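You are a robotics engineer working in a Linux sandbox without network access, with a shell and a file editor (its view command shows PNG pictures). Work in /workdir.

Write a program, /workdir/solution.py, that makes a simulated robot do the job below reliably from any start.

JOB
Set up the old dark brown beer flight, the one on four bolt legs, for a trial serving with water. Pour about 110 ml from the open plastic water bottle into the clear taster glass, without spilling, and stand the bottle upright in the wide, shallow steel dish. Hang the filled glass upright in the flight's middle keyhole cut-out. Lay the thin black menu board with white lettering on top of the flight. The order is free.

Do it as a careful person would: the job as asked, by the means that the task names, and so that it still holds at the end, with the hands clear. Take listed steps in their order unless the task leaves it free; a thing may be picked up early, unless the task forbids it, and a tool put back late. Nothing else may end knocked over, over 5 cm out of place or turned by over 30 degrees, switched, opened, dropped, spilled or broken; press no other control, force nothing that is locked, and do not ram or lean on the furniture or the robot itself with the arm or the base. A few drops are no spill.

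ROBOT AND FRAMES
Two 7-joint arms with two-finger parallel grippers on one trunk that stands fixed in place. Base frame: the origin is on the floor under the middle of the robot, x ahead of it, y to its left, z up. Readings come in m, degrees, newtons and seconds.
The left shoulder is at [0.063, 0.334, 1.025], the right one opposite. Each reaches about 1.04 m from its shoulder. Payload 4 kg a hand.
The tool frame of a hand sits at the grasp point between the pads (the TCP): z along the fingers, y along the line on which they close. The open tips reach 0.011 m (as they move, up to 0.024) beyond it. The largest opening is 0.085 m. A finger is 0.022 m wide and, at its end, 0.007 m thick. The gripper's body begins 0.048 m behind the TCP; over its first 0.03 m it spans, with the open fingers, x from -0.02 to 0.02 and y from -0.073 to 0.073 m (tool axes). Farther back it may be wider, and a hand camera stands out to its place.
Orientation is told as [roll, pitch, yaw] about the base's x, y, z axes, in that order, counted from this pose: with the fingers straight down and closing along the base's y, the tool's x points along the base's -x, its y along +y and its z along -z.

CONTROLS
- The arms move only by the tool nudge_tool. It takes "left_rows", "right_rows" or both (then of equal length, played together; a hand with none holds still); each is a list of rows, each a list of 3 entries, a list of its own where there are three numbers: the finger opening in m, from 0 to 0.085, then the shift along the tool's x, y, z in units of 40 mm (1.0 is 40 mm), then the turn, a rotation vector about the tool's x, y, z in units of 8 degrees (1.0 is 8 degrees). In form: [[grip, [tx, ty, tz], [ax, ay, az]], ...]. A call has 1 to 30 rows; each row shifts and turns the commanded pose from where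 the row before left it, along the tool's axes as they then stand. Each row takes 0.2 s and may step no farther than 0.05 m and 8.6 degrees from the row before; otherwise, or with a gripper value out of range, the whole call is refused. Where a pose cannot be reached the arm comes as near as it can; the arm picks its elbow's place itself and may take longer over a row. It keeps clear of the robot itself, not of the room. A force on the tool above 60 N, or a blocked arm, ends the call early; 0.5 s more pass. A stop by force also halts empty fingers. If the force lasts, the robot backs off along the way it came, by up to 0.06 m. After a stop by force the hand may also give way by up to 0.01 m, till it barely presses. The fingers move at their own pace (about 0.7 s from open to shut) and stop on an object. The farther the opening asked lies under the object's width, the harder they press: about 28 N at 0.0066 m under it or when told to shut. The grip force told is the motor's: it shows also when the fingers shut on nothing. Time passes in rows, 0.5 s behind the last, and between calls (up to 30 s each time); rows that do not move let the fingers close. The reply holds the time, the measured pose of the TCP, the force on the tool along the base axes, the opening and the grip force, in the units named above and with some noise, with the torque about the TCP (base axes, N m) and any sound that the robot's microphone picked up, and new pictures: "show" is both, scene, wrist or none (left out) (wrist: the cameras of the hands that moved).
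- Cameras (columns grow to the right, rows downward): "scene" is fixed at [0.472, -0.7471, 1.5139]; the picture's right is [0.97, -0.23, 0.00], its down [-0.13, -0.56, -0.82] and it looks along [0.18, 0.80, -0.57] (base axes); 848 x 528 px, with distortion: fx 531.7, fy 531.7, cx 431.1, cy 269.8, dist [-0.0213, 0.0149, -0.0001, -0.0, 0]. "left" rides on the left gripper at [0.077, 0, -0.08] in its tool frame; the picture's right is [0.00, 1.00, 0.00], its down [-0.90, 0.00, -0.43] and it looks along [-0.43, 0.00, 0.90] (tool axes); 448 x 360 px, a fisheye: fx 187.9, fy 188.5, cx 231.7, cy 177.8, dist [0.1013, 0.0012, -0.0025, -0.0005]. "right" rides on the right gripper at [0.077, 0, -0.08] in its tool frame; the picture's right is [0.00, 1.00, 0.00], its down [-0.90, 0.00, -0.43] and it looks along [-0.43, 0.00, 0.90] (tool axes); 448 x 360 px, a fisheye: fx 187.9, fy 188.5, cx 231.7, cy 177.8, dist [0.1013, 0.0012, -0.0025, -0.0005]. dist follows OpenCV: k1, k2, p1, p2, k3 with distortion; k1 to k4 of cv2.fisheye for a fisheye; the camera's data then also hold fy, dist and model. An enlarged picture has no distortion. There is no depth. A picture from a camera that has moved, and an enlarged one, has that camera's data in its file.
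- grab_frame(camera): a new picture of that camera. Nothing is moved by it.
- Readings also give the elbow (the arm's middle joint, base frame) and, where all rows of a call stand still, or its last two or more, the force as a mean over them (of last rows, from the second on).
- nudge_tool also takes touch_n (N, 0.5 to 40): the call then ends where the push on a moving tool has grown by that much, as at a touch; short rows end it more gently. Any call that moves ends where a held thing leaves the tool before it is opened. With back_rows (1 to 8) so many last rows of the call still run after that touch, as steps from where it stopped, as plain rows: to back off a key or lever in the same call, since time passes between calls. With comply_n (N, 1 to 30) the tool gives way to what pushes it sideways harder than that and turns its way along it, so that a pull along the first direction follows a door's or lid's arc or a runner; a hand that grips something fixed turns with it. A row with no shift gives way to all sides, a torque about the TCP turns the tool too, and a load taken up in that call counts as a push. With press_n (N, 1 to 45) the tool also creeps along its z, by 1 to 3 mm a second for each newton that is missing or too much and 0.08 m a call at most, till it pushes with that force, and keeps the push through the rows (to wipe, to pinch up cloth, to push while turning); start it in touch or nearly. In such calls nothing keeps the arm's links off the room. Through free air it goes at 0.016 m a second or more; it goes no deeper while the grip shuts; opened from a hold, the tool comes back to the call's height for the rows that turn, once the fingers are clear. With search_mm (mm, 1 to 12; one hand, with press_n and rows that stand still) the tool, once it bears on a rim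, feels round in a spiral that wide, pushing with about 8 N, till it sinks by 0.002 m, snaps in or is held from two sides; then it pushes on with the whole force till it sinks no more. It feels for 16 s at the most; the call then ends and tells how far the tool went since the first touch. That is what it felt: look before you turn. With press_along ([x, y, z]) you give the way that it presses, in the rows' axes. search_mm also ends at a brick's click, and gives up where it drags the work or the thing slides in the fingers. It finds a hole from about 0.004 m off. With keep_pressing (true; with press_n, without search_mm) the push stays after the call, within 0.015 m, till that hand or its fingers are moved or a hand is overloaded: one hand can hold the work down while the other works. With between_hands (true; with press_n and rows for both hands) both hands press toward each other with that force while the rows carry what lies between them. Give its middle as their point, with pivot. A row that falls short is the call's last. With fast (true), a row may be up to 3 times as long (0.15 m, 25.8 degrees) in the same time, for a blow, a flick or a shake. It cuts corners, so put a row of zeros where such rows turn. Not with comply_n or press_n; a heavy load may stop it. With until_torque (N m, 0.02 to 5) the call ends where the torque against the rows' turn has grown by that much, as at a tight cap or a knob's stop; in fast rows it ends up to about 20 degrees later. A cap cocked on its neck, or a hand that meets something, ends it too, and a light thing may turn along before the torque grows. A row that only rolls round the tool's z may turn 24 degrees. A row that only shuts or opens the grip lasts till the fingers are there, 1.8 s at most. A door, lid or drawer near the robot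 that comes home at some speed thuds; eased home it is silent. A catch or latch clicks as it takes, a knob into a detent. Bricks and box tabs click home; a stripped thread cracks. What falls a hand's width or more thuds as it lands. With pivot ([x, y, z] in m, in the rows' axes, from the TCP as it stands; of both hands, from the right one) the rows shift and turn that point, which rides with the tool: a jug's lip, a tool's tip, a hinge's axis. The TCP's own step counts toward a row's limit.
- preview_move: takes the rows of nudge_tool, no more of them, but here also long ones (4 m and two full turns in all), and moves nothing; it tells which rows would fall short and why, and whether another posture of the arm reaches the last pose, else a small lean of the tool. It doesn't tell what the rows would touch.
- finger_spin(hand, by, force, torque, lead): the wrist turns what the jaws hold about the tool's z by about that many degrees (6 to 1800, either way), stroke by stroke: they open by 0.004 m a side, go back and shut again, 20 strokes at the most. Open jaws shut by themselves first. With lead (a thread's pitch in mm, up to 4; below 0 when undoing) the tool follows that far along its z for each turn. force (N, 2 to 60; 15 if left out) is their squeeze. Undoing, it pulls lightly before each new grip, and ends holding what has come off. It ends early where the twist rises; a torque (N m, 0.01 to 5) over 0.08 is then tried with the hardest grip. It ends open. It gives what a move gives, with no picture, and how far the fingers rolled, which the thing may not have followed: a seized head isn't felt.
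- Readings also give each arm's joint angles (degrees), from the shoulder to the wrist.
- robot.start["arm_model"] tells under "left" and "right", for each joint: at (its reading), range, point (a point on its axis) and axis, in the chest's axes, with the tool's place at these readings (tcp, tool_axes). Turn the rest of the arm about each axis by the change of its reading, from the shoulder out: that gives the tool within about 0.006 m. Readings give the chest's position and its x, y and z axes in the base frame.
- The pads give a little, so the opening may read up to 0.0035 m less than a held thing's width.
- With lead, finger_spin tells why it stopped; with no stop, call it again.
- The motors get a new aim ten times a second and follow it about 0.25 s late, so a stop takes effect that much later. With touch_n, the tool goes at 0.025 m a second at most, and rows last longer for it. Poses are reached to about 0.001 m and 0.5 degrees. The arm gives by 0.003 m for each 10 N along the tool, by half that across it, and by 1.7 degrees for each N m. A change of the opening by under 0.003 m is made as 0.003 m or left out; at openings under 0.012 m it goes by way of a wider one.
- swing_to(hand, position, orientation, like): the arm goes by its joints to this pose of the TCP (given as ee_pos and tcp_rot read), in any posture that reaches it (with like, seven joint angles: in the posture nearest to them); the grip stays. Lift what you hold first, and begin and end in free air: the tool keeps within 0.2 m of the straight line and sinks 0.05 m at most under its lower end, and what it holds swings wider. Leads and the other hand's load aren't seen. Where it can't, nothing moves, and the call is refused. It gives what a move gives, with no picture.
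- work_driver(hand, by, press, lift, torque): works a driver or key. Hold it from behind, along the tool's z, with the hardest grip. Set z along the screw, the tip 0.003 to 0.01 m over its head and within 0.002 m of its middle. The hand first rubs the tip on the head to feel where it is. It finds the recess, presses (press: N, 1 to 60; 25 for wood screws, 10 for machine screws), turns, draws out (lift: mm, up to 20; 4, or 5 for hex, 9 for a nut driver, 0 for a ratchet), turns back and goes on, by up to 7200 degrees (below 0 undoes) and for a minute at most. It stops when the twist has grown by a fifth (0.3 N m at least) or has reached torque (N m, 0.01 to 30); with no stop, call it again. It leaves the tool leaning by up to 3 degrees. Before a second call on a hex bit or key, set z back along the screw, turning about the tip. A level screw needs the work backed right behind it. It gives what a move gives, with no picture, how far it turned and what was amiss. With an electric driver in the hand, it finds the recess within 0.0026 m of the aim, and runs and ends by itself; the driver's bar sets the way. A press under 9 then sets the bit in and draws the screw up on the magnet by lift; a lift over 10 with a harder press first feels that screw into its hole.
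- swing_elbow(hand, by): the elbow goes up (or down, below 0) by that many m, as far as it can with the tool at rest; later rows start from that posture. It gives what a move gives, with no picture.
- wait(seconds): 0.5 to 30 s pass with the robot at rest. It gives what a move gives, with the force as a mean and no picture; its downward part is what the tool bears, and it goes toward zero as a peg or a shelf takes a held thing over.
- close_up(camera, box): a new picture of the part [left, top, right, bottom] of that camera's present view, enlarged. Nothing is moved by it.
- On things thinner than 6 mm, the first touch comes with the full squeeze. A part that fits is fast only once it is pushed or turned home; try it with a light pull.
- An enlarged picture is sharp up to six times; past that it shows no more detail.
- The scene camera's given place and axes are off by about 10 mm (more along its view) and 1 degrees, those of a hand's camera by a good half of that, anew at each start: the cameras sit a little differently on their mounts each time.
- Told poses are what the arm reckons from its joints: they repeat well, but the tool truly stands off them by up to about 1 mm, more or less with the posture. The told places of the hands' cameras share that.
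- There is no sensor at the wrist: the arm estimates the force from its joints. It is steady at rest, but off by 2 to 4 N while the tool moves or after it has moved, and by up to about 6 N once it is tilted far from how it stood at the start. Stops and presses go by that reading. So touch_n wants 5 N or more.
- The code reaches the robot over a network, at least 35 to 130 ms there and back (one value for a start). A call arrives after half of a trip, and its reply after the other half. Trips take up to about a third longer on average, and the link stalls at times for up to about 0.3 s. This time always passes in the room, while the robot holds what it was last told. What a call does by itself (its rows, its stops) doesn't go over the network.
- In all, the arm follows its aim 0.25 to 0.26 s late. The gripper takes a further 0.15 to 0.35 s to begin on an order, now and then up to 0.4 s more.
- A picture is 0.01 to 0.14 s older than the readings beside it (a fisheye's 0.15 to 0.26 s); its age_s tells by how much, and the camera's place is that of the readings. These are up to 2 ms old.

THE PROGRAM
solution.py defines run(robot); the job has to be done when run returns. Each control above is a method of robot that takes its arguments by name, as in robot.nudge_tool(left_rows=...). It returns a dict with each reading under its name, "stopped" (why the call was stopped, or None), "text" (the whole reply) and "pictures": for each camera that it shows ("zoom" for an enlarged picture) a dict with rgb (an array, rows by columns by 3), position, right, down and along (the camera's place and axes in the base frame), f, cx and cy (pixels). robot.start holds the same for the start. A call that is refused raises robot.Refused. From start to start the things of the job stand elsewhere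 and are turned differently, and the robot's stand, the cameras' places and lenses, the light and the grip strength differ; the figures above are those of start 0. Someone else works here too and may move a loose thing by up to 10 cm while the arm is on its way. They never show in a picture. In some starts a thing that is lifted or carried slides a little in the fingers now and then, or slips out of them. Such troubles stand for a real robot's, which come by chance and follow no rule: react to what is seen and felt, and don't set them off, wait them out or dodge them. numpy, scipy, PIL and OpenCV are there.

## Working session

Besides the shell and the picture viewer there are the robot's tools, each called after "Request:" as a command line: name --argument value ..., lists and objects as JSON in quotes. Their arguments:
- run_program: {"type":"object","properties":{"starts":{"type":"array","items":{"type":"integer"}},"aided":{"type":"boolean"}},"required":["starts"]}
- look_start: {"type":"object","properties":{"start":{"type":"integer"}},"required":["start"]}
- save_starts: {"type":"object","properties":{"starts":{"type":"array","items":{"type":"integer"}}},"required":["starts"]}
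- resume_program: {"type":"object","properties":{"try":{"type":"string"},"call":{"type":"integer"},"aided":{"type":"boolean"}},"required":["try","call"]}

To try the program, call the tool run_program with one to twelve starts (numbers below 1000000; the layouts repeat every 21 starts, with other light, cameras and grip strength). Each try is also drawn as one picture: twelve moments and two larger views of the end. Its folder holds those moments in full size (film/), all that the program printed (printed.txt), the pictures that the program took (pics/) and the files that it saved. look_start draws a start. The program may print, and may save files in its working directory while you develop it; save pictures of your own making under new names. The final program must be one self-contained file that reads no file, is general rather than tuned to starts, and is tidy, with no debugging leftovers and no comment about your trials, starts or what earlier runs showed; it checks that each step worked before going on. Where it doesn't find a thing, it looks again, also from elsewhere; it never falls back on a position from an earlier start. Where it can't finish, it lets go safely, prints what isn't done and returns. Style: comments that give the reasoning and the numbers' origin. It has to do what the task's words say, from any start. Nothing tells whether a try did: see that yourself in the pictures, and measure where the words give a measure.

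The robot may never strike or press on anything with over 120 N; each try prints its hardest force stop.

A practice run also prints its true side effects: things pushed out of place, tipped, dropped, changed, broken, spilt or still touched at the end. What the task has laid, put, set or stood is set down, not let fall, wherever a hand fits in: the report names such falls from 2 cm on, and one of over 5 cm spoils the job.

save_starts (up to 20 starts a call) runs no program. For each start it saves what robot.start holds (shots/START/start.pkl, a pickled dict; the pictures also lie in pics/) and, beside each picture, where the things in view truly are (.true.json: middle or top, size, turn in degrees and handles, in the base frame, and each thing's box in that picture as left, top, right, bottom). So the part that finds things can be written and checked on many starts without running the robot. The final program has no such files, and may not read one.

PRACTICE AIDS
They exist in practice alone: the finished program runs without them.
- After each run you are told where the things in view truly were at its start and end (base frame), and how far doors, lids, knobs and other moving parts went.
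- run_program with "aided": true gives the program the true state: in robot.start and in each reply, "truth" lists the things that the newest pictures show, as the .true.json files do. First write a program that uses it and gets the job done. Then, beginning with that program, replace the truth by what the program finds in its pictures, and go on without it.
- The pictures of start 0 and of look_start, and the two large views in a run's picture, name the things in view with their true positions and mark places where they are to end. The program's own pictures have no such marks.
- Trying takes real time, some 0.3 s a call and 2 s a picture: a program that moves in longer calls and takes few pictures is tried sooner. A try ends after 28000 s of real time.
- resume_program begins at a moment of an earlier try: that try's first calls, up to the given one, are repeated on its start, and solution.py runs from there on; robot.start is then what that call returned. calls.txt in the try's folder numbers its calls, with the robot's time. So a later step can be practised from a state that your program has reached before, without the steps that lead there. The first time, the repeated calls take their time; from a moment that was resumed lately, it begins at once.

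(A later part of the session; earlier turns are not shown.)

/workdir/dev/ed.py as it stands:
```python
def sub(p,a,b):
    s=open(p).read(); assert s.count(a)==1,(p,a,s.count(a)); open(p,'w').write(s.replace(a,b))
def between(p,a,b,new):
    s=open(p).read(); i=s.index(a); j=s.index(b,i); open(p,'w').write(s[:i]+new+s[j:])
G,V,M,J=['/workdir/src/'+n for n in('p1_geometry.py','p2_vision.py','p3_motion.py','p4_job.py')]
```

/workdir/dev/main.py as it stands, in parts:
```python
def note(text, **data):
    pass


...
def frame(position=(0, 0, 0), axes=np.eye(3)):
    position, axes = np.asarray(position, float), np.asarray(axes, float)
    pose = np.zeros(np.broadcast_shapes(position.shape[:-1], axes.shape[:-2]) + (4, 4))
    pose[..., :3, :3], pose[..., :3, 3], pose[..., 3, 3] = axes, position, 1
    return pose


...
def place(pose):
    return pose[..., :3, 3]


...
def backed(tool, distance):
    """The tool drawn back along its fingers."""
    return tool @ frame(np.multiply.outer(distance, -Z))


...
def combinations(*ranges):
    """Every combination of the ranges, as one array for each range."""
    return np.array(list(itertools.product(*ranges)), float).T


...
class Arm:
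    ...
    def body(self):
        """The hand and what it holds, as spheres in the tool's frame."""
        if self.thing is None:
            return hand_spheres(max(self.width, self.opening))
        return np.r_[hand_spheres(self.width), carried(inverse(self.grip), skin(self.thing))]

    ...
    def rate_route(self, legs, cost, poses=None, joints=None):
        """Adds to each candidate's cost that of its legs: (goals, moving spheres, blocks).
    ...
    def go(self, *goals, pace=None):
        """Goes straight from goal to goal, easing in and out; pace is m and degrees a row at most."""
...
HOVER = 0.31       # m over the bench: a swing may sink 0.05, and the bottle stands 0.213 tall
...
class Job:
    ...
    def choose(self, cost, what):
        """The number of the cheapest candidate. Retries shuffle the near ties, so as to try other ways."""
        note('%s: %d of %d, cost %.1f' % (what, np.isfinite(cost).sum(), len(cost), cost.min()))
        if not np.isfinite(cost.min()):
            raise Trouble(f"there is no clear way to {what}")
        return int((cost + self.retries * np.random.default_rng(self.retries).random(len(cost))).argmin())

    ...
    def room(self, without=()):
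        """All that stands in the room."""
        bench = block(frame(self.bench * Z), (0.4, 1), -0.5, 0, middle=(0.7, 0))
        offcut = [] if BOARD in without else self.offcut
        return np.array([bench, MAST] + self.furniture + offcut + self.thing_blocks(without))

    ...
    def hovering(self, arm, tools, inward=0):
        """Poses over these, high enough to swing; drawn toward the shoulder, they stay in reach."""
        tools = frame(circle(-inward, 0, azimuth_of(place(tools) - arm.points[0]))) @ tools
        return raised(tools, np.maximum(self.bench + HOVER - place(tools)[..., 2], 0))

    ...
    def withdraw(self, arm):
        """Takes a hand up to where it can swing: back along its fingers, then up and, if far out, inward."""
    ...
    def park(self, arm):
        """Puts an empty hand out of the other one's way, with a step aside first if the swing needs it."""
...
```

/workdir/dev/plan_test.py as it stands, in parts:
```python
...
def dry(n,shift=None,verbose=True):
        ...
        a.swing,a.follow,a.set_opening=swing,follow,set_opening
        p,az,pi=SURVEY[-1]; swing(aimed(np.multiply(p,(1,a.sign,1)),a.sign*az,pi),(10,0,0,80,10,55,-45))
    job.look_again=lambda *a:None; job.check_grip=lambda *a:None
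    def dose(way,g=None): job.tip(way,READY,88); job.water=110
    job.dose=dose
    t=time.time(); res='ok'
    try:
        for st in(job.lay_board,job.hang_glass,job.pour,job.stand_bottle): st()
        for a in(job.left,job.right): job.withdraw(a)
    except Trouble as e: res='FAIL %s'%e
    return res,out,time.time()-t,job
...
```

Request:
run_program --starts '[14,3,10,7,16,20]' --aided true

```text
start 14: the program ran to its end; ended at 228 s after 108 calls; force stops 0; side effects: none; picture: runs/034_start14/film.png
truly, at the start (base frame, m): water bottle middle [0.764, -0.024, 0.966], turned 177.0 degrees; taster glass middle [0.504, 0.041, 0.913], turned 138.0 degrees; steel parts dish middle [0.537, -0.151, 0.881], turned -120.0 degrees; old beer flight second keyhole top [0.752, 0.2, 0.906], turned -90.0 degrees; menu board middle [0.55, 0.28, 0.881], turned -90.0 degrees; old beer flight middle [0.783, 0.2, 0.959], turned -90.0 degrees; lid middle [0.5, -0.33, 0.866], turned -90.0 degrees; cherry offcut middle [0.55, 0.28, 0.87], turned -90.0 degrees
truly, at the end (base frame, m): water bottle middle [0.764, -0.024, 0.966], turned 177.0 degrees; taster glass middle [0.751, 0.2, 0.96], turned 80.0 degrees; steel parts dish middle [0.536, -0.158, 0.881], turned -119.0 degrees; old beer flight second keyhole top [0.752, 0.2, 0.906], turned -90.0 degrees; menu board middle [0.55, 0.28, 0.881], turned -90.0 degrees; old beer flight middle [0.783, 0.2, 0.959], turned -90.0 degrees; grimy carriage bolt middle [0.727, 0.334, 0.917], turned -90.0 degrees; grimy carriage bolt middle [0.843, 0.333, 0.917], turned -90.0 degrees; small-headed carriage bolt middle [0.725, 0.067, 0.917], turned -90.0 degrees; grimy carriage bolt middle [0.841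, 0.075, 0.917], turned -90.0 degrees; first toolbox latch middle [0.956, 0.262, 0.958], turned to -0.0 degrees (shut 0.0, open 80.0); cherry offcut middle [0.55, 0.28, 0.87], turned -90.0 degrees; lid middle [0.5, -0.33, 0.866], turned -90.0 degrees; toolbox handle middle [1.052, 0.145, 1.021], turned to -0.0 degrees (shut 0.0, open 90.0); second toolbox latch middle [0.956, 0.028, 0.958], turned to -0.0 degrees (shut 0.0, open 80.0); thin walnut strip middle [0.943, 0.095, 0.863], turned -91.0 degrees
truly, parts that move: second toolbox latch turns from 0 (shut) to 80 (open) degrees: -0 at the start, -0 to -0 on the way, -0 at the end; first toolbox latch turns from 0 (shut) to 80 (open) degrees: -0 at the start, -0 to -0 on the way, -0 at the end; top tool drawer slides from 0 (shut) to 360 (open) mm: 0 at the start, 0 to 0 on the way, 0 at the end; top supply drawer slides from 0 (shut) to 360 (open) mm: 0 at the start, 0 to 0 on the way, 0 at the end; toolbox lid turns from 0 (shut) to 100 (open) degrees: -0 at the start, -0 to -0 on the way, -0 at the end; toolbox handle turns from 0 (shut) to 90 (open) degrees: -0 at the start, -0 to -0 on the way, -0 at the end
Trouble while trying to hang the glass: hook.
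Done, with 0 ml in the glass.

start 3: the program ran to its end; ended at 262 s after 126 calls; force stops 0; side effects: none; picture: runs/034_start3/film.png
truly, at the start (base frame, m): water bottle middle [0.693, -0.116, 0.966], turned 135.0 degrees; taster glass middle [0.562, -0.024, 0.913], turned 34.0 degrees; steel parts dish middle [0.466, -0.237, 0.881], turned 27.0 degrees; old beer flight second keyhole top [0.752, 0.1, 0.906], turned -90.0 degrees; menu board middle [0.55, 0.18, 0.881], turned -90.0 degrees; old beer flight middle [0.783, 0.1, 0.959], turned -90.0 degrees; cherry offcut middle [0.55, 0.18, 0.87], turned -90.0 degrees; work light button middle [0.66, 0.418, 1.153], slid to -0.0 (shut 0.0, open 0.002)
truly, at the end (base frame, m): water bottle middle [0.693, -0.116, 0.966], turned 135.0 degrees; taster glass middle [0.752, 0.1, 0.962], turned -173.0 degrees; steel parts dish middle [0.466, -0.237, 0.881], turned 27.0 degrees; old beer flight second keyhole top [0.752, 0.1, 0.906], turned -90.0 degrees; menu board middle [0.55, 0.18, 0.881], turned -90.0 degrees; old beer flight middle [0.783, 0.1, 0.959], turned -90.0 degrees; grimy carriage bolt middle [0.727, 0.234, 0.917], turned -90.0 degrees; grimy carriage bolt middle [0.843, 0.233, 0.917], turned -90.0 degrees; small-headed carriage bolt middle [0.725, -0.033, 0.917], turned -90.0 degrees; first toolbox latch middle [0.956, 0.162, 0.958], turned to -0.0 degrees (shut 0.0, open 80.0); grimy carriage bolt middle [0.842, -0.025, 0.917], turned -90.0 degrees; cherry offcut middle [0.55, 0.18, 0.87], turned -90.0 degrees; lid middle [0.5, -0.43, 0.866], turned -90.0 degrees; toolbox handle middle [1.052, 0.045, 1.021], turned to -0.0 degrees (shut 0.0, open 90.0); second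 toolbox latch middle [0.956, -0.072, 0.958], turned to -0.0 degrees (shut 0.0, open 80.0); toolbox lid middle [1.064, 0.045, 0.988], turned to -0.0 degrees (shut 0.0, open 100.0)
truly, parts that move: work light button slides from 0 (shut) to 2 (open) mm: -0 at the start, -0 to -0 on the way, -0 at the end; first toolbox latch turns from 0 (shut) to 80 (open) degrees: -0 at the start, -0 to -0 on the way, -0 at the end; second toolbox latch turns from 0 (shut) to 80 (open) degrees: -0 at the start, -0 to -0 on the way, -0 at the end; top tool drawer slides from 0 (shut) to 360 (open) mm: 0 at the start, 0 to 0 on the way, 0 at the end; middle tool drawer slides from 0 (shut) to 360 (open) mm: 0 at the start, 0 to 0 on the way, 0 at the end; toolbox lid turns from 0 (shut) to 100 (open) degrees: -0 at the start, -0 to -0 on the way, -0 at the end; toolbox handle turns from 0 (shut) to 90 (open) degrees: -0 at the start, -0 to -0 on the way, -0 at the end
Trouble while trying to hang the glass: hook.
Trouble while trying to hang the glass: the glass still lies on its side.
Done, with 0 ml in the glass.

start 10: the program ran to its end; ended at 444 s after 196 calls; force stops 0; side effects: glass tipped; picture: runs/034_start10/film.png
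truly, at the start (base frame, m): water bottle middle [0.74, -0.054, 0.966], turned 108.0 degrees; taster glass middle [0.636, 0.016, 0.913], turned 158.0 degrees; steel parts dish middle [0.538, -0.247, 0.881], turned -41.0 degrees; old beer flight second keyhole top [0.802, 0.15, 0.906], turned -90.0 degrees; menu board middle [0.6, 0.23, 0.881], turned -90.0 degrees; old beer flight middle [0.833, 0.15, 0.959], turned -90.0 degrees; cherry offcut middle [0.6, 0.23, 0.87], turned -90.0 degrees; lid middle [0.55, -0.38, 0.866], turned -90.0 degrees
truly, at the end (base frame, m): water bottle middle [0.74, -0.054, 0.966], turned 108.0 degrees; taster glass middle [0.725, 0.023, 0.887], turned -54.0 degrees; steel parts dish middle [0.538, -0.247, 0.881], turned -41.0 degrees; old beer flight second keyhole top [0.802, 0.15, 0.906], turned -90.0 degrees; menu board middle [0.6, 0.23, 0.881], turned -90.0 degrees; old beer flight middle [0.833, 0.15, 0.959], turned -90.0 degrees; cherry offcut middle [0.6, 0.23, 0.87], turned -90.0 degrees; lid middle [0.55, -0.38, 0.866], turned -90.0 degrees
truly, parts that move: first toolbox latch turns from 0 (shut) to 80 (open) degrees: -0 at the start, -0 to -0 on the way, -0 at the end; second toolbox latch turns from 0 (shut) to 80 (open) degrees: -0 at the start, -0 to -0 on the way, -0 at the end; top tool drawer slides from 0 (shut) to 360 (open) mm: 0 at the start, 0 to 0 on the way, 0 at the end; work light button slides from 0 (shut) to 2 (open) mm: -0 at the start, -0 to -0 on the way, -0 at the end
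Trouble while trying to hang the glass: hook.
Trouble while trying to hang the glass: there is no clear way to take the glass.
Trouble while trying to hang the glass: there is no clear way to take the glass.
Trouble while trying to hang the glass: there is no clear way to take the glass.
Trouble while trying to hang the glass: there is no clear way to take the glass.
Trouble while trying to hang the glass: there is no clear way to take the glass.
Trouble while trying to hang the glass: there is no clear way to take the glass.
Trouble while trying to hang the glass: there is no clear way to take the glass.
Trouble while trying to hang the glass: there is no clear way to take the glass.
Trouble while trying to hang the glass: there is no clear way to take the glass.
Trouble while trying to hang the glass: there is no clear way to take the glass.
Trouble while trying to hang the glass: there is no clear way to take the glass.
Trouble while trying to hang the glass: there is no clear way to take the glass.
Trouble while trying to hang the glass: there is no clear way to take the glass.
Trouble while trying to hang the glass: there is no clear way to take the glass.
Trouble while trying to hang the glass: there is no clear way to take the glass.
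Trouble while trying to hang the glass: there is no clear way to take the glass.
Trouble while trying to hang the glass: there is no clear way to take the glass.
Trouble while trying to hang the glass: there is no clear way to take the glass.
Trouble while trying to hang the glass: there is no clear way to take the glass.
Trouble while trying to hang the glass: there is no clear way to take the glass.
Trouble while trying to hang the glass: there is no clear way to take the glass.
Trouble while trying to hang the glass: there is no clear way to take the glass.
Trouble while trying to hang the glass: there is no clear way to take the glass.
Not done: hang the glass; pour the water; stand the bottle in the dish.

start 7: the program ran to its end; ended at 275 s after 151 calls; force stops 0; side effects: none; picture: runs/034_start7/film.png
truly, at the start (base frame, m): water bottle middle [0.868, -0.137, 0.966], turned 47.0 degrees; taster glass middle [0.648, -0.118, 0.913], turned 96.0 degrees; steel parts dish middle [0.619, -0.29, 0.881], turned -161.0 degrees; old beer flight second keyhole top [0.802, 0.1, 0.906], turned -90.0 degrees; menu board middle [0.6, 0.18, 0.881], turned -90.0 degrees; old beer flight middle [0.833, 0.1, 0.959], turned -90.0 degrees; cherry offcut middle [0.6, 0.18, 0.87], turned -90.0 degrees
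truly, at the end (base frame, m): water bottle middle [0.868, -0.137, 0.966], turned 47.0 degrees; taster glass middle [0.597, -0.039, 0.913], turned 122.0 degrees; steel parts dish middle [0.619, -0.29, 0.881], turned -161.0 degrees; old beer flight second keyhole top [0.802, 0.1, 0.906], turned -90.0 degrees; menu board middle [0.6, 0.18, 0.881], turned -90.0 degrees; old beer flight middle [0.833, 0.1, 0.959], turned -90.0 degrees; lid middle [0.55, -0.43, 0.866], turned -90.0 degrees; small-headed carriage bolt middle [0.775, -0.033, 0.917], turned -90.0 degrees; cherry offcut middle [0.6, 0.18, 0.87], turned -90.0 degrees
truly, parts that move: work light button slides from 0 (shut) to 2 (open) mm: -0 at the start, -0 to -0 on the way, -0 at the end; first toolbox latch turns from 0 (shut) to 80 (open) degrees: -0 at the start, -0 to -0 on the way, -0 at the end; second toolbox latch turns from 0 (shut) to 80 (open) degrees: -0 at the start, -0 to -0 on the way, -0 at the end; top tool drawer slides from 0 (shut) to 360 (open) mm: 0 at the start, 0 to 0 on the way, 0 at the end
e left arm stopped: it fell short by 0.214 m and 0 degrees.
Trouble while trying to free the hands: the left arm stopped: it fell short by 0.214 m and 0 degrees.
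Trouble while trying to free the hands: the left arm stopped: it fell short by 0.213 m and 0 degrees.
Trouble while trying to free the hands: the left arm stopped: it fell short by 0.213 m and 0 degrees.
Trouble while trying to free the hands: the left arm stopped: it fell short by 0.212 m and 0 degrees.
Trouble while trying to free the hands: the left arm stopped: it fell short by 0.211 m and 0 degrees.
Trouble while trying to free the hands: the left arm stopped: it fell short by 0.210 m and 0 degrees.
Trouble while trying to free the hands: the left arm stopped: it fell short by 0.210 m and 0 degrees.
Trouble while trying to free the hands: the left arm stopped: it fell short by 0.211 m and 0 degrees.
Trouble while trying to free the hands: the left arm stopped: it fell short by 0.211 m and 0 degrees.
Trouble while trying to free the hands: the left arm stopped: it fell short by 0.211 m and 0 degrees.
Trouble while trying to free the hands: the left arm stopped: it fell short by 0.211 m and 0 degrees.
Trouble while trying to free the hands: the left arm stopped: it fell short by 0.211 m and 0 degrees.
Trouble while trying to let go: the left arm stopped: it fell short by 0.211 m and 0 degrees.
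Trouble while trying to let go: the left arm stopped: it fell short by 0.211 m and 0 degrees.
Trouble while trying to let go: the left arm stopped: it fell short by 0.211 m and 0 degrees.
Trouble while trying to let go: the left arm stopped: it fell short by 0.211 m and 0 degrees.
Trouble while trying to let go: the left arm stopped: it fell short by 0.211 m and 0 degrees.
Trouble while trying to let go: the left arm stopped: it fell short by 0.211 m and 0 degrees.
Trouble while trying to let go: the left arm stopped: it fell short by 0.211 m and 0 degrees.
Trouble while trying to let go: the left arm stopped: it fell short by 0.211 m and 0 degrees.
Trouble while trying to let go: the left arm stopped: it fell short by 0.211 m and 0 degrees.
Trouble while trying to let go: the left arm stopped: it fell short by 0.211 m and 0 degrees.
Trouble while trying to let go: the left arm stopped: it fell short by 0.211 m and 0 degrees.
Trouble while trying to let go: the left arm stopped: it fell short by 0.211 m and 0 degrees.
Not done: hang the glass; pour the water; stand the bottle in the dish; free the hands.

start 16: the program ran to its end; ended at 272 s after 132 calls; force stops 0; side effects: none; picture: runs/034_start16/film.png
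truly, at the start (base frame, m): water bottle middle [0.816, -0.037, 0.966], turned -19.0 degrees; taster glass middle [0.457, 0.171, 0.913], turned -150.0 degrees; steel parts dish middle [0.499, -0.016, 0.881], turned -46.0 degrees; old beer flight second keyhole top [0.752, 0.2, 0.906], turned -90.0 degrees; menu board middle [0.55, 0.28, 0.881], turned -90.0 degrees; old beer flight middle [0.783, 0.2, 0.959], turned -90.0 degrees; lid middle [0.5, -0.33, 0.866], turned -90.0 degrees
truly, at the end (base frame, m): water bottle middle [0.816, -0.037, 0.966], turned -19.0 degrees; taster glass middle [0.753, 0.198, 0.963], turned 37.0 degrees; steel parts dish middle [0.499, -0.016, 0.881], turned -46.0 degrees; old beer flight second keyhole top [0.753, 0.198, 0.906], turned -90.0 degrees; menu board middle [0.554, 0.29, 0.881], turned -89.0 degrees; old beer flight middle [0.784, 0.199, 0.959], turned -90.0 degrees; small-headed carriage bolt middle [0.727, 0.066, 0.917], turned -90.0 degrees; grimy carriage bolt middle [0.728, 0.333, 0.917], turned -90.0 degrees; grimy carriage bolt middle [0.844, 0.074, 0.917], turned -90.0 degrees; grimy carriage bolt middle [0.844, 0.332, 0.917], turned -90.0 degrees; cherry offcut middle [0.55, 0.281, 0.87], turned -90.0 degrees; first toolbox latch middle [0.956, 0.262, 0.958], turned to -0.0 degrees (shut 0.0, open 80.0); lid middle [0.5, -0.33, 0.866], turned -90.0 degrees; second toolbox latch middle [0.956, 0.028, 0.958], turned to -0.0 degrees (shut 0.0, open 80.0); toolbox handle middle [1.052, 0.145, 1.021], turned to -0.0 degrees (shut 0.0, open 90.0); sandpaper strip middle [0.913, 0.058, 0.86], its own corners [[0.907, 0.119, 0.86], [0.88, 0.007, 0.86], [0.919, -0.002, 0.861], [0.946, 0.109, 0.86]], 100% lying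 open
truly, parts that move: second toolbox latch turns from 0 (shut) to 80 (open) degrees: -0 at the start, -0 to -0 on the way, -0 at the end; first toolbox latch turns from 0 (shut) to 80 (open) degrees: -0 at the start, -0 to -0 on the way, -0 at the end; top tool drawer slides from 0 (shut) to 360 (open) mm: 0 at the start, 0 to 0 on the way, 0 at the end; work light button slides from 0 (shut) to 2 (open) mm: -0 at the start, -0 to -0 on the way, -0 at the end; middle tool drawer slides from 0 (shut) to 360 (open) mm: 0 at the start, 0 to 0 on the way, 0 at the end; toolbox handle turns from 0 (shut) to 90 (open) degrees: -0 at the start, -0 to -0 on the way, -0 at the end
Trouble while trying to hang the glass: hook.
Trouble while trying to hang the glass: the glass is no longer where it was.
Done, with 0 ml in the glass.

start 20: the program ran to its end; ended at 262 s after 124 calls; force stops 0; side effects: none; picture: runs/034_start20/film.png
truly, at the start (base frame, m): water bottle middle [0.772, -0.143, 0.966], turned -166.0 degrees; taster glass middle [0.632, -0.044, 0.913], turned -133.0 degrees; steel parts dish middle [0.467, -0.157, 0.881], turned -37.0 degrees; old beer flight second keyhole top [0.752, 0.1, 0.906], turned -90.0 degrees; menu board middle [0.55, 0.18, 0.881], turned -90.0 degrees; old beer flight middle [0.783, 0.1, 0.959], turned -90.0 degrees; cherry offcut middle [0.55, 0.18, 0.87], turned -90.0 degrees; work light button middle [0.66, 0.418, 1.153], slid to -0.0 (shut 0.0, open 0.002)
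truly, at the end (base frame, m): water bottle middle [0.772, -0.143, 0.966], turned -166.0 degrees; taster glass middle [0.753, 0.097, 0.962], turned 151.0 degrees; steel parts dish middle [0.467, -0.157, 0.881], turned -37.0 degrees; old beer flight second keyhole top [0.753, 0.097, 0.906], turned -89.0 degrees; menu board middle [0.55, 0.18, 0.881], turned -90.0 degrees; old beer flight middle [0.784, 0.098, 0.959], turned -89.0 degrees; grimy carriage bolt middle [0.725, 0.231, 0.917], turned -89.0 degrees; grimy carriage bolt middle [0.84, 0.232, 0.917], turned -89.0 degrees; small-headed carriage bolt middle [0.729, -0.037, 0.917], turned -89.0 degrees; first toolbox latch middle [0.956, 0.162, 0.958], turned to -0.0 degrees (shut 0.0, open 80.0); grimy carriage bolt middle [0.846, -0.026, 0.917], turned -89.0 degrees; cherry offcut middle [0.55, 0.18, 0.87], turned -90.0 degrees; lid middle [0.5, -0.43, 0.866], turned -90.0 degrees; toolbox handle middle [1.052, 0.045, 1.021], turned to -0.0 degrees (shut 0.0, open 90.0); second toolbox latch middle [0.956, -0.072, 0.958], turned to -0.0 degrees (shut 0.0, open 80.0); toolbox lid middle [1.064, 0.045, 0.988], turned to -0.0 degrees (shut 0.0, open 100.0)
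truly, parts that move: work light button slides from 0 (shut) to 2 (open) mm: -0 at the start, -0 to -0 on the way, -0 at the end; first toolbox latch turns from 0 (shut) to 80 (open) degrees: -0 at the start, -0 to -0 on the way, -0 at the end; second toolbox latch turns from 0 (shut) to 80 (open) degrees: -0 at the start, -0 to -0 on the way, -0 at the end; toolbox handle turns from 0 (shut) to 90 (open) degrees: -0 at the start, -0 to -0 on the way, -0 at the end; top tool drawer slides from 0 (shut) to 360 (open) mm: 0 at the start, 0 to 0 on the way, 0 at the end; toolbox lid turns from 0 (shut) to 100 (open) degrees: -0 at the start, -0 to -0 on the way, -0 at the end
Trouble while trying to hang the glass: hook.
Trouble while trying to hang the glass: the glass still lies on its side.
Done, with 0 ml in the glass.
```

```bash
cd /workdir; sed -n '/HOOK toppled/,$p' runs/034_start7/log.txt | grep -v "look for" | head -60 | cut -c1-260; echo; sed -n '/HOOK toppled/,$p' runs/034_start20/log.txt | grep -v swing | tail -22 | cut -c1-220
```

```text
c42 110.0 HOOK toppled toward 8
c42 110.0 Trouble while trying to hang the glass: hook.
c45 117.0 swing left 6 off [ 0.  0.  0. -0. -0.  0.  0.]
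c49 121.7 swing left 2 off [-0. -0. -1.  0.  0. -0. -0.]
c50 124.7 swing left 4 off [-1.  0. -3. -0.  2. -0. -1.]
c51 127.7 swing left 6 off [-1.  0. -2. -0.  1. -0. -1.]
c55 133.6 swing left 6 off [-1.  0. -0. -0. -2.  0.  2.]
c58 134.8 [8] detect glass at 0.879: 0.68 / 0.29 pos [ 0.672  -0.1201  0.8794] err [ 1.  -0.7 -1.5] tilt 83
c58 134.8 take the glass: 31 of 300, cost 14.3
c58 134.8 grip az 5 pitch 46 joints [ 51.  44.   0.  33.  36.  77. -56.]
c59 143.9 swing left 6 off [ 1. -0.  3.  0. -2. -1.  0.]
c62 147.3 [9] detect glass at 0.879: 0.73 / 0.34 pos [ 0.6704 -0.1198  0.8794] err [-0.6 -0.5 -1.5] tilt 83
c62 147.3 again glass 0.73 moved 1.6 lift -0.0
c65 150.1 [10] detect glass at 0.879: 0.61 / 0.57 pos [ 0.671  -0.1204  0.8794] err [-0.  -0.5 -1.5] tilt 83
c65 150.1 again glass 0.61 moved 0.8 lift 0.0
c67 154.3 width 0.0584 force 37.4
c68 156.1 grip check width 0.0584
c68 156.1 put the glass down: 39 of 1521, cost 24.4
c68 156.1 put spot 68 level 0.07 swerve 0.00 az -90 lean 83
c72 170.5 down: aim -0.0050 real -0.0004 force [0.2, -1.6, 3.5]
c72 170.5 grip check width 0.0584
c74 174.4 Trouble while trying to hang the glass: the glass still lies on its side.
c75 177.3 take the glass: 77 of 300, cost 7.5
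c75 177.3 grip az 17 pitch 75 joints [50. 28. -0. 49. 14. 97. 40.]
c76 180.5 swing left 2 off [ 0. -1.  2.  0. -2. -1.  1.]
c77 182.5 swing left 4 off [-0. -0. -1.  0.  0. -0. -0.]
c78 184.6 swing left 6 off [-0. -0. -1.  0.  0. -0. -0.]
c81 188.2 [11] detect glass at 0.879: 0.95 / 0.29 pos [ 0.5961 -0.0395  0.8794] err [-0.6  0.3 -1.5] tilt 83
c81 188.2 again glass 0.95 moved 4.7 lift 0.0
c84 190.9 [12] detect glass at 0.879: 1.07 / 0.33 pos [ 0.5949 -0.0399  0.8794] err [-1.  -0.1 -1.5] tilt 83
c84 190.9 again glass 1.07 moved 1.3 lift 0.0
c86 194.8 width 0.0624 force 37.9
c87 196.7 grip check width 0.0624
c87 196.7 put the glass down: 197 of 1521, cost 0.8
c87 196.7 put spot 7 level 0.07 swerve 0.00 az 45 lean 0
c91 214.2 down: aim -0.0050 real -0.0016 force [0.5, 0.0, 6.6]
c91 214.2 grip check width 0.0612
c94 222.3 Trouble while trying to hang the glass: the left arm stopped: it fell short by 0.192 m and 0 degrees.
c95 223.2 Trouble while trying to hang the glass: the left arm stopped: it fell short by 0.225 m and 0 degrees.
c96 224.1 Trouble while trying to hang the glass: the left arm stopped: it fell short by 0.224 m and 0 degrees.
c97 225.0 Trouble while trying to hang the glass: the left arm stopped: it fell short by 0.224 m and 0 degrees.
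c98 225.9 Trouble while trying to hang the glass: the left arm stopped: it fell short by 0.224 m and 0 degrees.
c99 226.8 Trouble while trying to hang the glass: the left arm stopped: it fell short by 0.223 m and 0 degrees.
c100 227.7 Trouble while trying to hang the glass: the left arm stopped: it fell short by 0.223 m and 0 degrees.
c101 228.6 Trouble while trying to hang the glass: the left arm stopped: it fell short by 0.223 m and 0 degrees.
c102 229.5 Trouble while trying to hang the glass: the left arm stopped: it fell short by 0.223 m and 0 degrees.
c103 230.4 Trouble while trying to hang the glass: the left arm stopped: it fell short by 0.222 m and 0 degrees.
c104 231.3 Trouble while trying to free the hands: the left arm stopped: it fell short by 0.223 m and 0 degrees.
c105 232.2 Trouble while trying to free the hands: the left arm stopped: it fell short by 0.221 m and 0 degrees.
c106 233.1 Trouble while trying to free the hands: the left arm stopped: it fell short by 0.222 m and 0 degrees.
c107 233.9 Trouble while trying to free the hands: the left arm stopped: it fell short by 0.221 m and 0 degrees.
c108 234.8 Trouble while trying to free the hands: the left arm stopped: it fell short by 0.222 m and 0 degrees.
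c109 235.7 Trouble while trying to free the hands: the left arm stopped: it fell short by 0.221 m and 0 degrees.
c110 236.6 Trouble while trying to free the hands: the left arm stopped: it fell short by 0.220 m and 0 degrees.
c111 237.5 Trouble while trying to free the hands: the left arm stopped: it fell short by 0.221 m and 0 degrees.
c112 238.4 Trouble while trying to free the hands: the left arm stopped: it fell short by 0.221 m and 0 degrees.
c113 239.3 Trouble while trying to free the hands: the left arm stopped: it fell short by 0.220 m and 0 degrees.
c114 240.1 Trouble while trying to free the hands: the left arm stopped: it fell short by 0.220 m and 0 degrees.
c115 241.0 Trouble while trying to free the hands: the left arm stopped: it fell short by 0.220 m and 0 degrees.
c116 242.1 Trouble while trying to let go: the left arm stopped: it fell short by 0.219 m and 0 degrees.

c101 219.6 [14] detect glass at 0.861: 0.85 / 0.00 pos [ 0.5997 -0.0151  0.8608] err [ 0.7 -0.1  0.3] tilt 0
c101 219.6 again glass 0.89 moved 0.3 lift 1.0
c103 223.5 width 0.0647 force 21.9
c104 225.3 grip check width 0.0647
c104 225.3 put the glass down: 67 of 117, cost 2.1
c104 225.3 put spot 3 level 0.14 swerve 0.00 az -50 lean 0
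c105 231.2 watch the flight: 35 of 117, cost 0.1
c105 231.2 watch the flight: 32 of 117, cost 2.9
c105 231.2 route cost 0.0; watch az 40 pitch 30 at [ 0.58 -0.07  1.17] cost 1.4
c109 237.8 [15] detect flight at 0.861: 0.75 / 0.50 pos [0.7846 0.0967 0.8608] err [ 0.6 -1.3  0.8] tilt 0
c109 237.8 again flight 0.75 moved 2.8 lift -0.0
c112 239.8 glass score 0.69
c112 239.8 [16] in hand glass shift [ 1.5  0.  -0. ] turn 0.6 width 0.0647 pos [0.753  0.098  1.0004] err [ 0.6 -0.7  1.9] tilt 1
c116 245.0 glass score 0.73
c116 245.0 [17] in hand glass shift [-0.   0.3  0.5] turn 0.4 width 0.0647 pos [0.7532 0.096  0.9249] err [ 0.4 -0.5  1.4] tilt 1
c118 249.4 down: aim -0.0020 real 0.0018 force [-2.9, 3.0, 4.8]
c118 249.4 grip check width 0.0647
c122 255.3 [18] detect glass at 0.910: 0.69 / 0.00 pos [0.7533 0.0964 0.9098] err [ 0.3 -0.6  0.3] tilt 1
c122 255.3 again glass 0.72 moved 1.5 lift 1.0
c122 255.3 park the hand: 18 of 18, cost 0.5
c124 261.9 Done, with 0 ml in the glass.
c124 261.9 end cpu 59
```

View /workdir/runs/034_start7/film.png

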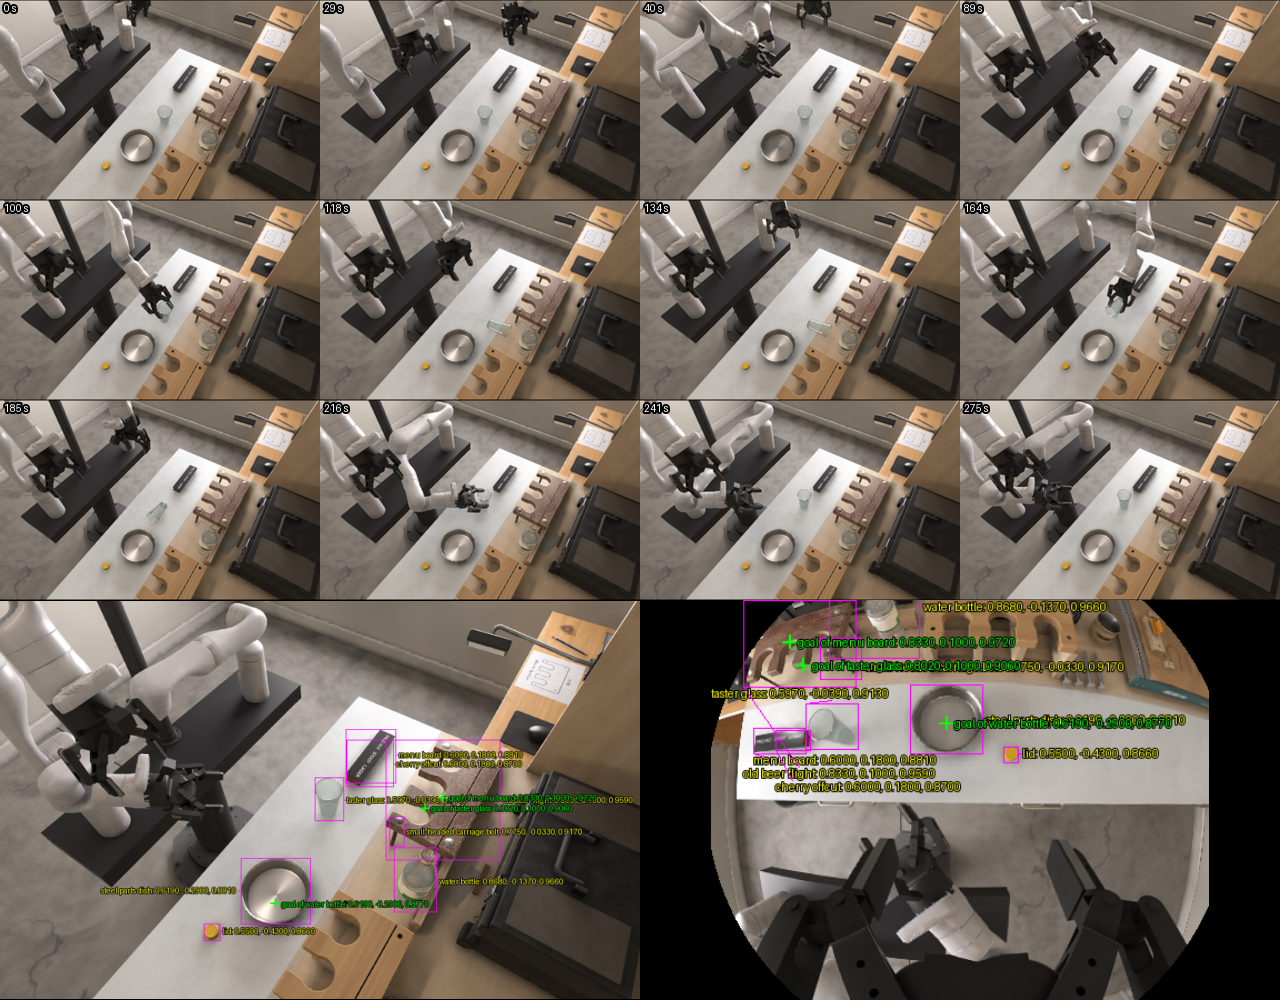

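```bash
cd /workdir/dev; cat > e75.py <<'EOF'
from ed import *
between(J,"    def withdraw(self, arm):","    def park(self, arm):",'''    def withdraw(self, arm):
        """Takes a hand up to where it can swing: back along its fingers, then up and, if need be, in or aside."""
        if place(arm.aim)[2] > self.bench + HOVER - 0.005:
            return
        backs = (0, 0.04, 0.08, 0.12) if arm.thing is None else (0,)
        back, inward, aside = combinations(backs, (0, 0.07, 0.14), (0, 0.15, 0.3))
        away = backed(arm.aim, back)
        up = frame(np.outer(arm.sign * aside, Y)) @ self.hovering(arm, away, inward)
        for blocks in (self.blocks(arm), self.room()):  # at a pinch, the robot keeps its arms apart by itself
            cost = arm.rate_route([(up, arm.body(), blocks)], 10 * (back + inward + 2 * aside), away)[0]
            if np.isfinite(cost.min()):
                break
            note('withdraw blocked')
        else:  # with something close all round, the way the hand came is the safest
            cost = 200 * (inward + aside - back)
        best = self.choose(cost, "withdraw the hand")
        note('withdraw back %.2f inward %.2f aside %.2f' % (back[best], inward[best], aside[best]))
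        arm.go(away[best], up[best])

''')
EOF
python3 e75.py; cat t25.py; cat > l7.py <<'EOF'
from plan_test import *
for n in map(int,sys.argv[1:]):
    res,out,t,job=dry(n)
    print(n,res,'%.0fs'%t,' | '.join(o.replace('withdraw ','').replace('back ','').replace('inward ','').replace('aside ','') for o in out if o.startswith('withdraw') and 'cost' not in o),flush=True)
EOF
python3 -c "import ds"; python3 l7.py 0 1 2 3 4 5 6 7 8 9 10 > /tmp/a.txt & sleep 3; python3 l7.py 11 12 13 14 15 16 17 18 19 20; wait; cat /tmp/a.txt
```

```text
from plan_test import *
for n in map(int,sys.argv[1:]):
    res,out,t,job=dry(n); i=[k for k,o in enumerate(out) if o.startswith('take the bottle')]
    print(n,place(job.at[FLIGHT])[:2].round(2),res,' | '.join(o for o in out[i[0]:] if 'park' not in o).replace('the ','').replace(', cost','').split('| put spot')[0] if i else out[-3:])
11 ok 6s 0.00 0.07 0.00 | 0.00 0.00 0.00 | 0.00 0.00 0.00 | 0.00 0.00 0.00
12 ok 5s 0.00 0.07 0.00 | 0.00 0.00 0.00 | 0.00 0.00 0.00 | 0.00 0.00 0.00
13 ok 6s 0.00 0.07 0.00 | 0.00 0.00 0.00 | 0.00 0.00 0.00 | 0.00 0.00 0.00
14 ok 6s 0.00 0.07 0.00 | 0.00 0.00 0.00 | 0.00 0.00 0.00 | 0.00 0.00 0.00
15 ok 5s 0.00 0.07 0.00 | 0.00 0.00 0.00 | 0.00 0.00 0.00 | 0.00 0.00 0.00
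16 ok 6s 0.00 0.07 0.00 | 0.00 0.00 0.00 | 0.00 0.00 0.00 | 0.00 0.00 0.00
17 ok 6s 0.00 0.07 0.00 | 0.00 0.00 0.00 | 0.00 0.00 0.00 | 0.00 0.00 0.00
18 ok 6s 0.00 0.07 0.00 | 0.00 0.00 0.00 | 0.00 0.00 0.00 | 0.00 0.00 0.00
19 ok 6s 0.00 0.07 0.00 | 0.00 0.00 0.00 | 0.00 0.00 0.00 | 0.00 0.00 0.00
20 ok 6s 0.00 0.07 0.00 | 0.00 0.00 0.00 | 0.00 0.00 0.00 | 0.00 0.00 0.00
0 ok 6s 0.00 0.07 0.00 | 0.00 0.00 0.00 | 0.00 0.00 0.00 | 0.00 0.00 0.00
1 ok 6s 0.00 0.07 0.00 | 0.00 0.00 0.00 | 0.00 0.00 0.00 | 0.00 0.00 0.00
2 ok 6s 0.00 0.07 0.00 | 0.00 0.00 0.00 | 0.00 0.00 0.00 | 0.00 0.00 0.00
3 ok 6s 0.00 0.07 0.00 | 0.00 0.00 0.00 | 0.00 0.00 0.00 | 0.00 0.00 0.00
4 ok 6s 0.00 0.07 0.00 | 0.00 0.00 0.00 | 0.00 0.00 0.00 | 0.00 0.00 0.00
5 ok 6s 0.00 0.07 0.00 | 0.00 0.00 0.00 | 0.00 0.00 0.00 | 0.00 0.00 0.00
6 ok 6s 0.00 0.07 0.00 | 0.00 0.00 0.00 | 0.00 0.00 0.00 | 0.00 0.00 0.00
7 ok 6s 0.00 0.07 0.00 | 0.00 0.00 0.00 | 0.00 0.00 0.00 | 0.00 0.00 0.00
8 ok 6s 0.00 0.07 0.00 | 0.00 0.00 0.00 | 0.00 0.00 0.00 | 0.00 0.00 0.00
9 ok 6s 0.00 0.07 0.00 | 0.00 0.00 0.00 | 0.00 0.00 0.00 | 0.00 0.00 0.00
10 ok 6s 0.00 0.07 0.00 | 0.00 0.00 0.00 | 0.00 0.00 0.00 | 0.00 0.00 0.00
```

```bash
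cd /workdir/dev; cat build.py; sed -n '/    def withdraw/,/    def park/p' ../src/p4_job.py; cat ../src/head.txt; cat ../src/p1_geometry.py
```

```text
# builds the self-contained solution.py (or another target) from src, without the development notes
import ast,glob,sys
src=''.join(open(f).read() for f in sorted(glob.glob('/workdir/src/p[1-4]*.py')))
drop=set()
for n in ast.walk(ast.parse(src)):
    if isinstance(n,ast.Expr) and isinstance(n.value,ast.Call) and getattr(n.value.func,'id','')=='note':
        drop|=set(range(n.lineno-1,n.end_lineno))
text=open('/workdir/src/head.txt').read()+''.join(l for i,l in enumerate(src.splitlines(True)) if i not in drop)
assert 'note(' not in text
compile(text,'solution.py','exec')
open(sys.argv[1] if len(sys.argv)>1 else '/workdir/solution.py','w').write(text)
print(len(text.splitlines()),'lines; longest',max(map(len,text.splitlines())))
    def withdraw(self, arm):
        """Takes a hand up to where it can swing: back along its fingers, then up and, if need be, in or aside."""
        if place(arm.aim)[2] > self.bench + HOVER - 0.005:
            return
        backs = (0, 0.04, 0.08, 0.12) if arm.thing is None else (0,)
        back, inward, aside = combinations(backs, (0, 0.07, 0.14), (0, 0.15, 0.3))
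        away = backed(arm.aim, back)
        up = frame(np.outer(arm.sign * aside, Y)) @ self.hovering(arm, away, inward)
        for blocks in (self.blocks(arm), self.room()):  # at a pinch, the robot keeps its arms apart by itself
            cost = arm.rate_route([(up, arm.body(), blocks)], 10 * (back + inward + 2 * aside), away)[0]
            if np.isfinite(cost.min()):
                break
            note('withdraw blocked')
        else:  # with something close all round, the way the hand came is the safest
            cost = 200 * (inward + aside - back)
        best = self.choose(cost, "withdraw the hand")
        note('withdraw back %.2f inward %.2f aside %.2f' % (back[best], inward[best], aside[best]))
        arm.go(away[best], up[best])

    def park(self, arm):
"""Sets up the old beer flight for a trial serving with water.

The order is free, so the water comes last and no full glass is ever carried: the left hand
lays the menu board on the flight and hangs the empty glass in the middle keyhole. The right
hand fills it there, while the left hand's camera reads the level, and stands the bottle in
the dish.

Things are found by fitting their outlines to the hand cameras' pictures, and every move
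is chosen from many candidates with a model of the arms and of what stands on the bench.
Lengths are in m, angles in degrees.
"""

import itertools

import cv2
import numpy as np
from scipy.ndimage import gaussian_filter
from scipy.optimize import least_squares
from scipy.spatial.transform import Rotation


class Trouble(Exception):
    """A step did not work; the text says what was seen or felt."""


# --------------------------------------------------------------------------
# Poses: 4 x 4 matrices in the base frame, in stacks where that saves time.
# --------------------------------------------------------------------------

X, Y, Z = np.eye(3)
FINGERS_DOWN = np.diag([-1.0, 1.0, -1.0])  # the tool's axes at roll = pitch = yaw = 0


def frame(position=(0, 0, 0), axes=np.eye(3)):
    position, axes = np.asarray(position, float), np.asarray(axes, float)
    pose = np.zeros(np.broadcast_shapes(position.shape[:-1], axes.shape[:-2]) + (4, 4))
    pose[..., :3, :3], pose[..., :3, 3], pose[..., 3, 3] = axes, position, 1
    return pose


def turn(axis, degrees):
    """Rotation about a unit axis through the origin."""
    vectors = np.radians(np.asarray(degrees, float))[..., None] * axis
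    axes = Rotation.from_rotvec(vectors.reshape(-1, 3)).as_matrix()
    return frame(axes=axes.reshape(vectors.shape[:-1] + (3, 3)))


def rotation_vector(axes):
    return Rotation.from_matrix(axes.reshape(-1, 3, 3)).as_rotvec().reshape(axes.shape[:-1])


inverse = np.linalg.inv


def place(pose):
    return pose[..., :3, 3]


def apply(pose, points):
    """Points (..., n, 3) of a pose's own frame, in the frame around it."""
    return points @ np.swapaxes(pose[..., :3, :3], -1, -2) + pose[..., None, :3, 3]


def raised(pose, height):
    return frame(np.multiply.outer(height, Z)) @ pose


def backed(tool, distance):
    """The tool drawn back along its fingers."""
    return tool @ frame(np.multiply.outer(distance, -Z))


def aimed(position, azimuth, pitch):
    """Tool with its fingers toward an azimuth, pitch degrees under level, camera on top."""
    return frame(position) @ turn(Z, azimuth) @ turn(Y, 90 + np.asarray(pitch)) @ turn(Z, 180)


def azimuth_of(vector):
    return np.degrees(np.arctan2(vector[..., 1], vector[..., 0]))


def lean_of(pose):
    """Degrees between a pose's z and the vertical."""
    return np.degrees(np.arccos(np.clip(pose[..., 2, 2], -1, 1)))


def gap(a, b):
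    """Distance (m) and angle (degrees) between two poses."""
    step = inverse(a) @ b
    angle = np.linalg.norm(rotation_vector(step[..., :3, :3]), axis=-1)
    return np.linalg.norm(place(step), axis=-1), np.degrees(angle)


def blend(a, b, shares):
    """Poses on the straight way from a to b; the shares make the first axis."""
    a, b = np.broadcast_arrays(a, b)
    shares = np.reshape(shares, (-1,) + (1,) * (a.ndim - 1))
    vectors = shares * rotation_vector((inverse(a) @ b)[..., :3, :3])
    turns = Rotation.from_rotvec(vectors.reshape(-1, 3)).as_matrix().reshape(vectors.shape + (3,))
    return frame(place(a) + shares * (place(b) - place(a)), a[..., :3, :3] @ turns)


def combinations(*ranges):
    """Every combination of the ranges, as one array for each range."""
    return np.array(list(itertools.product(*ranges)), float).T
```

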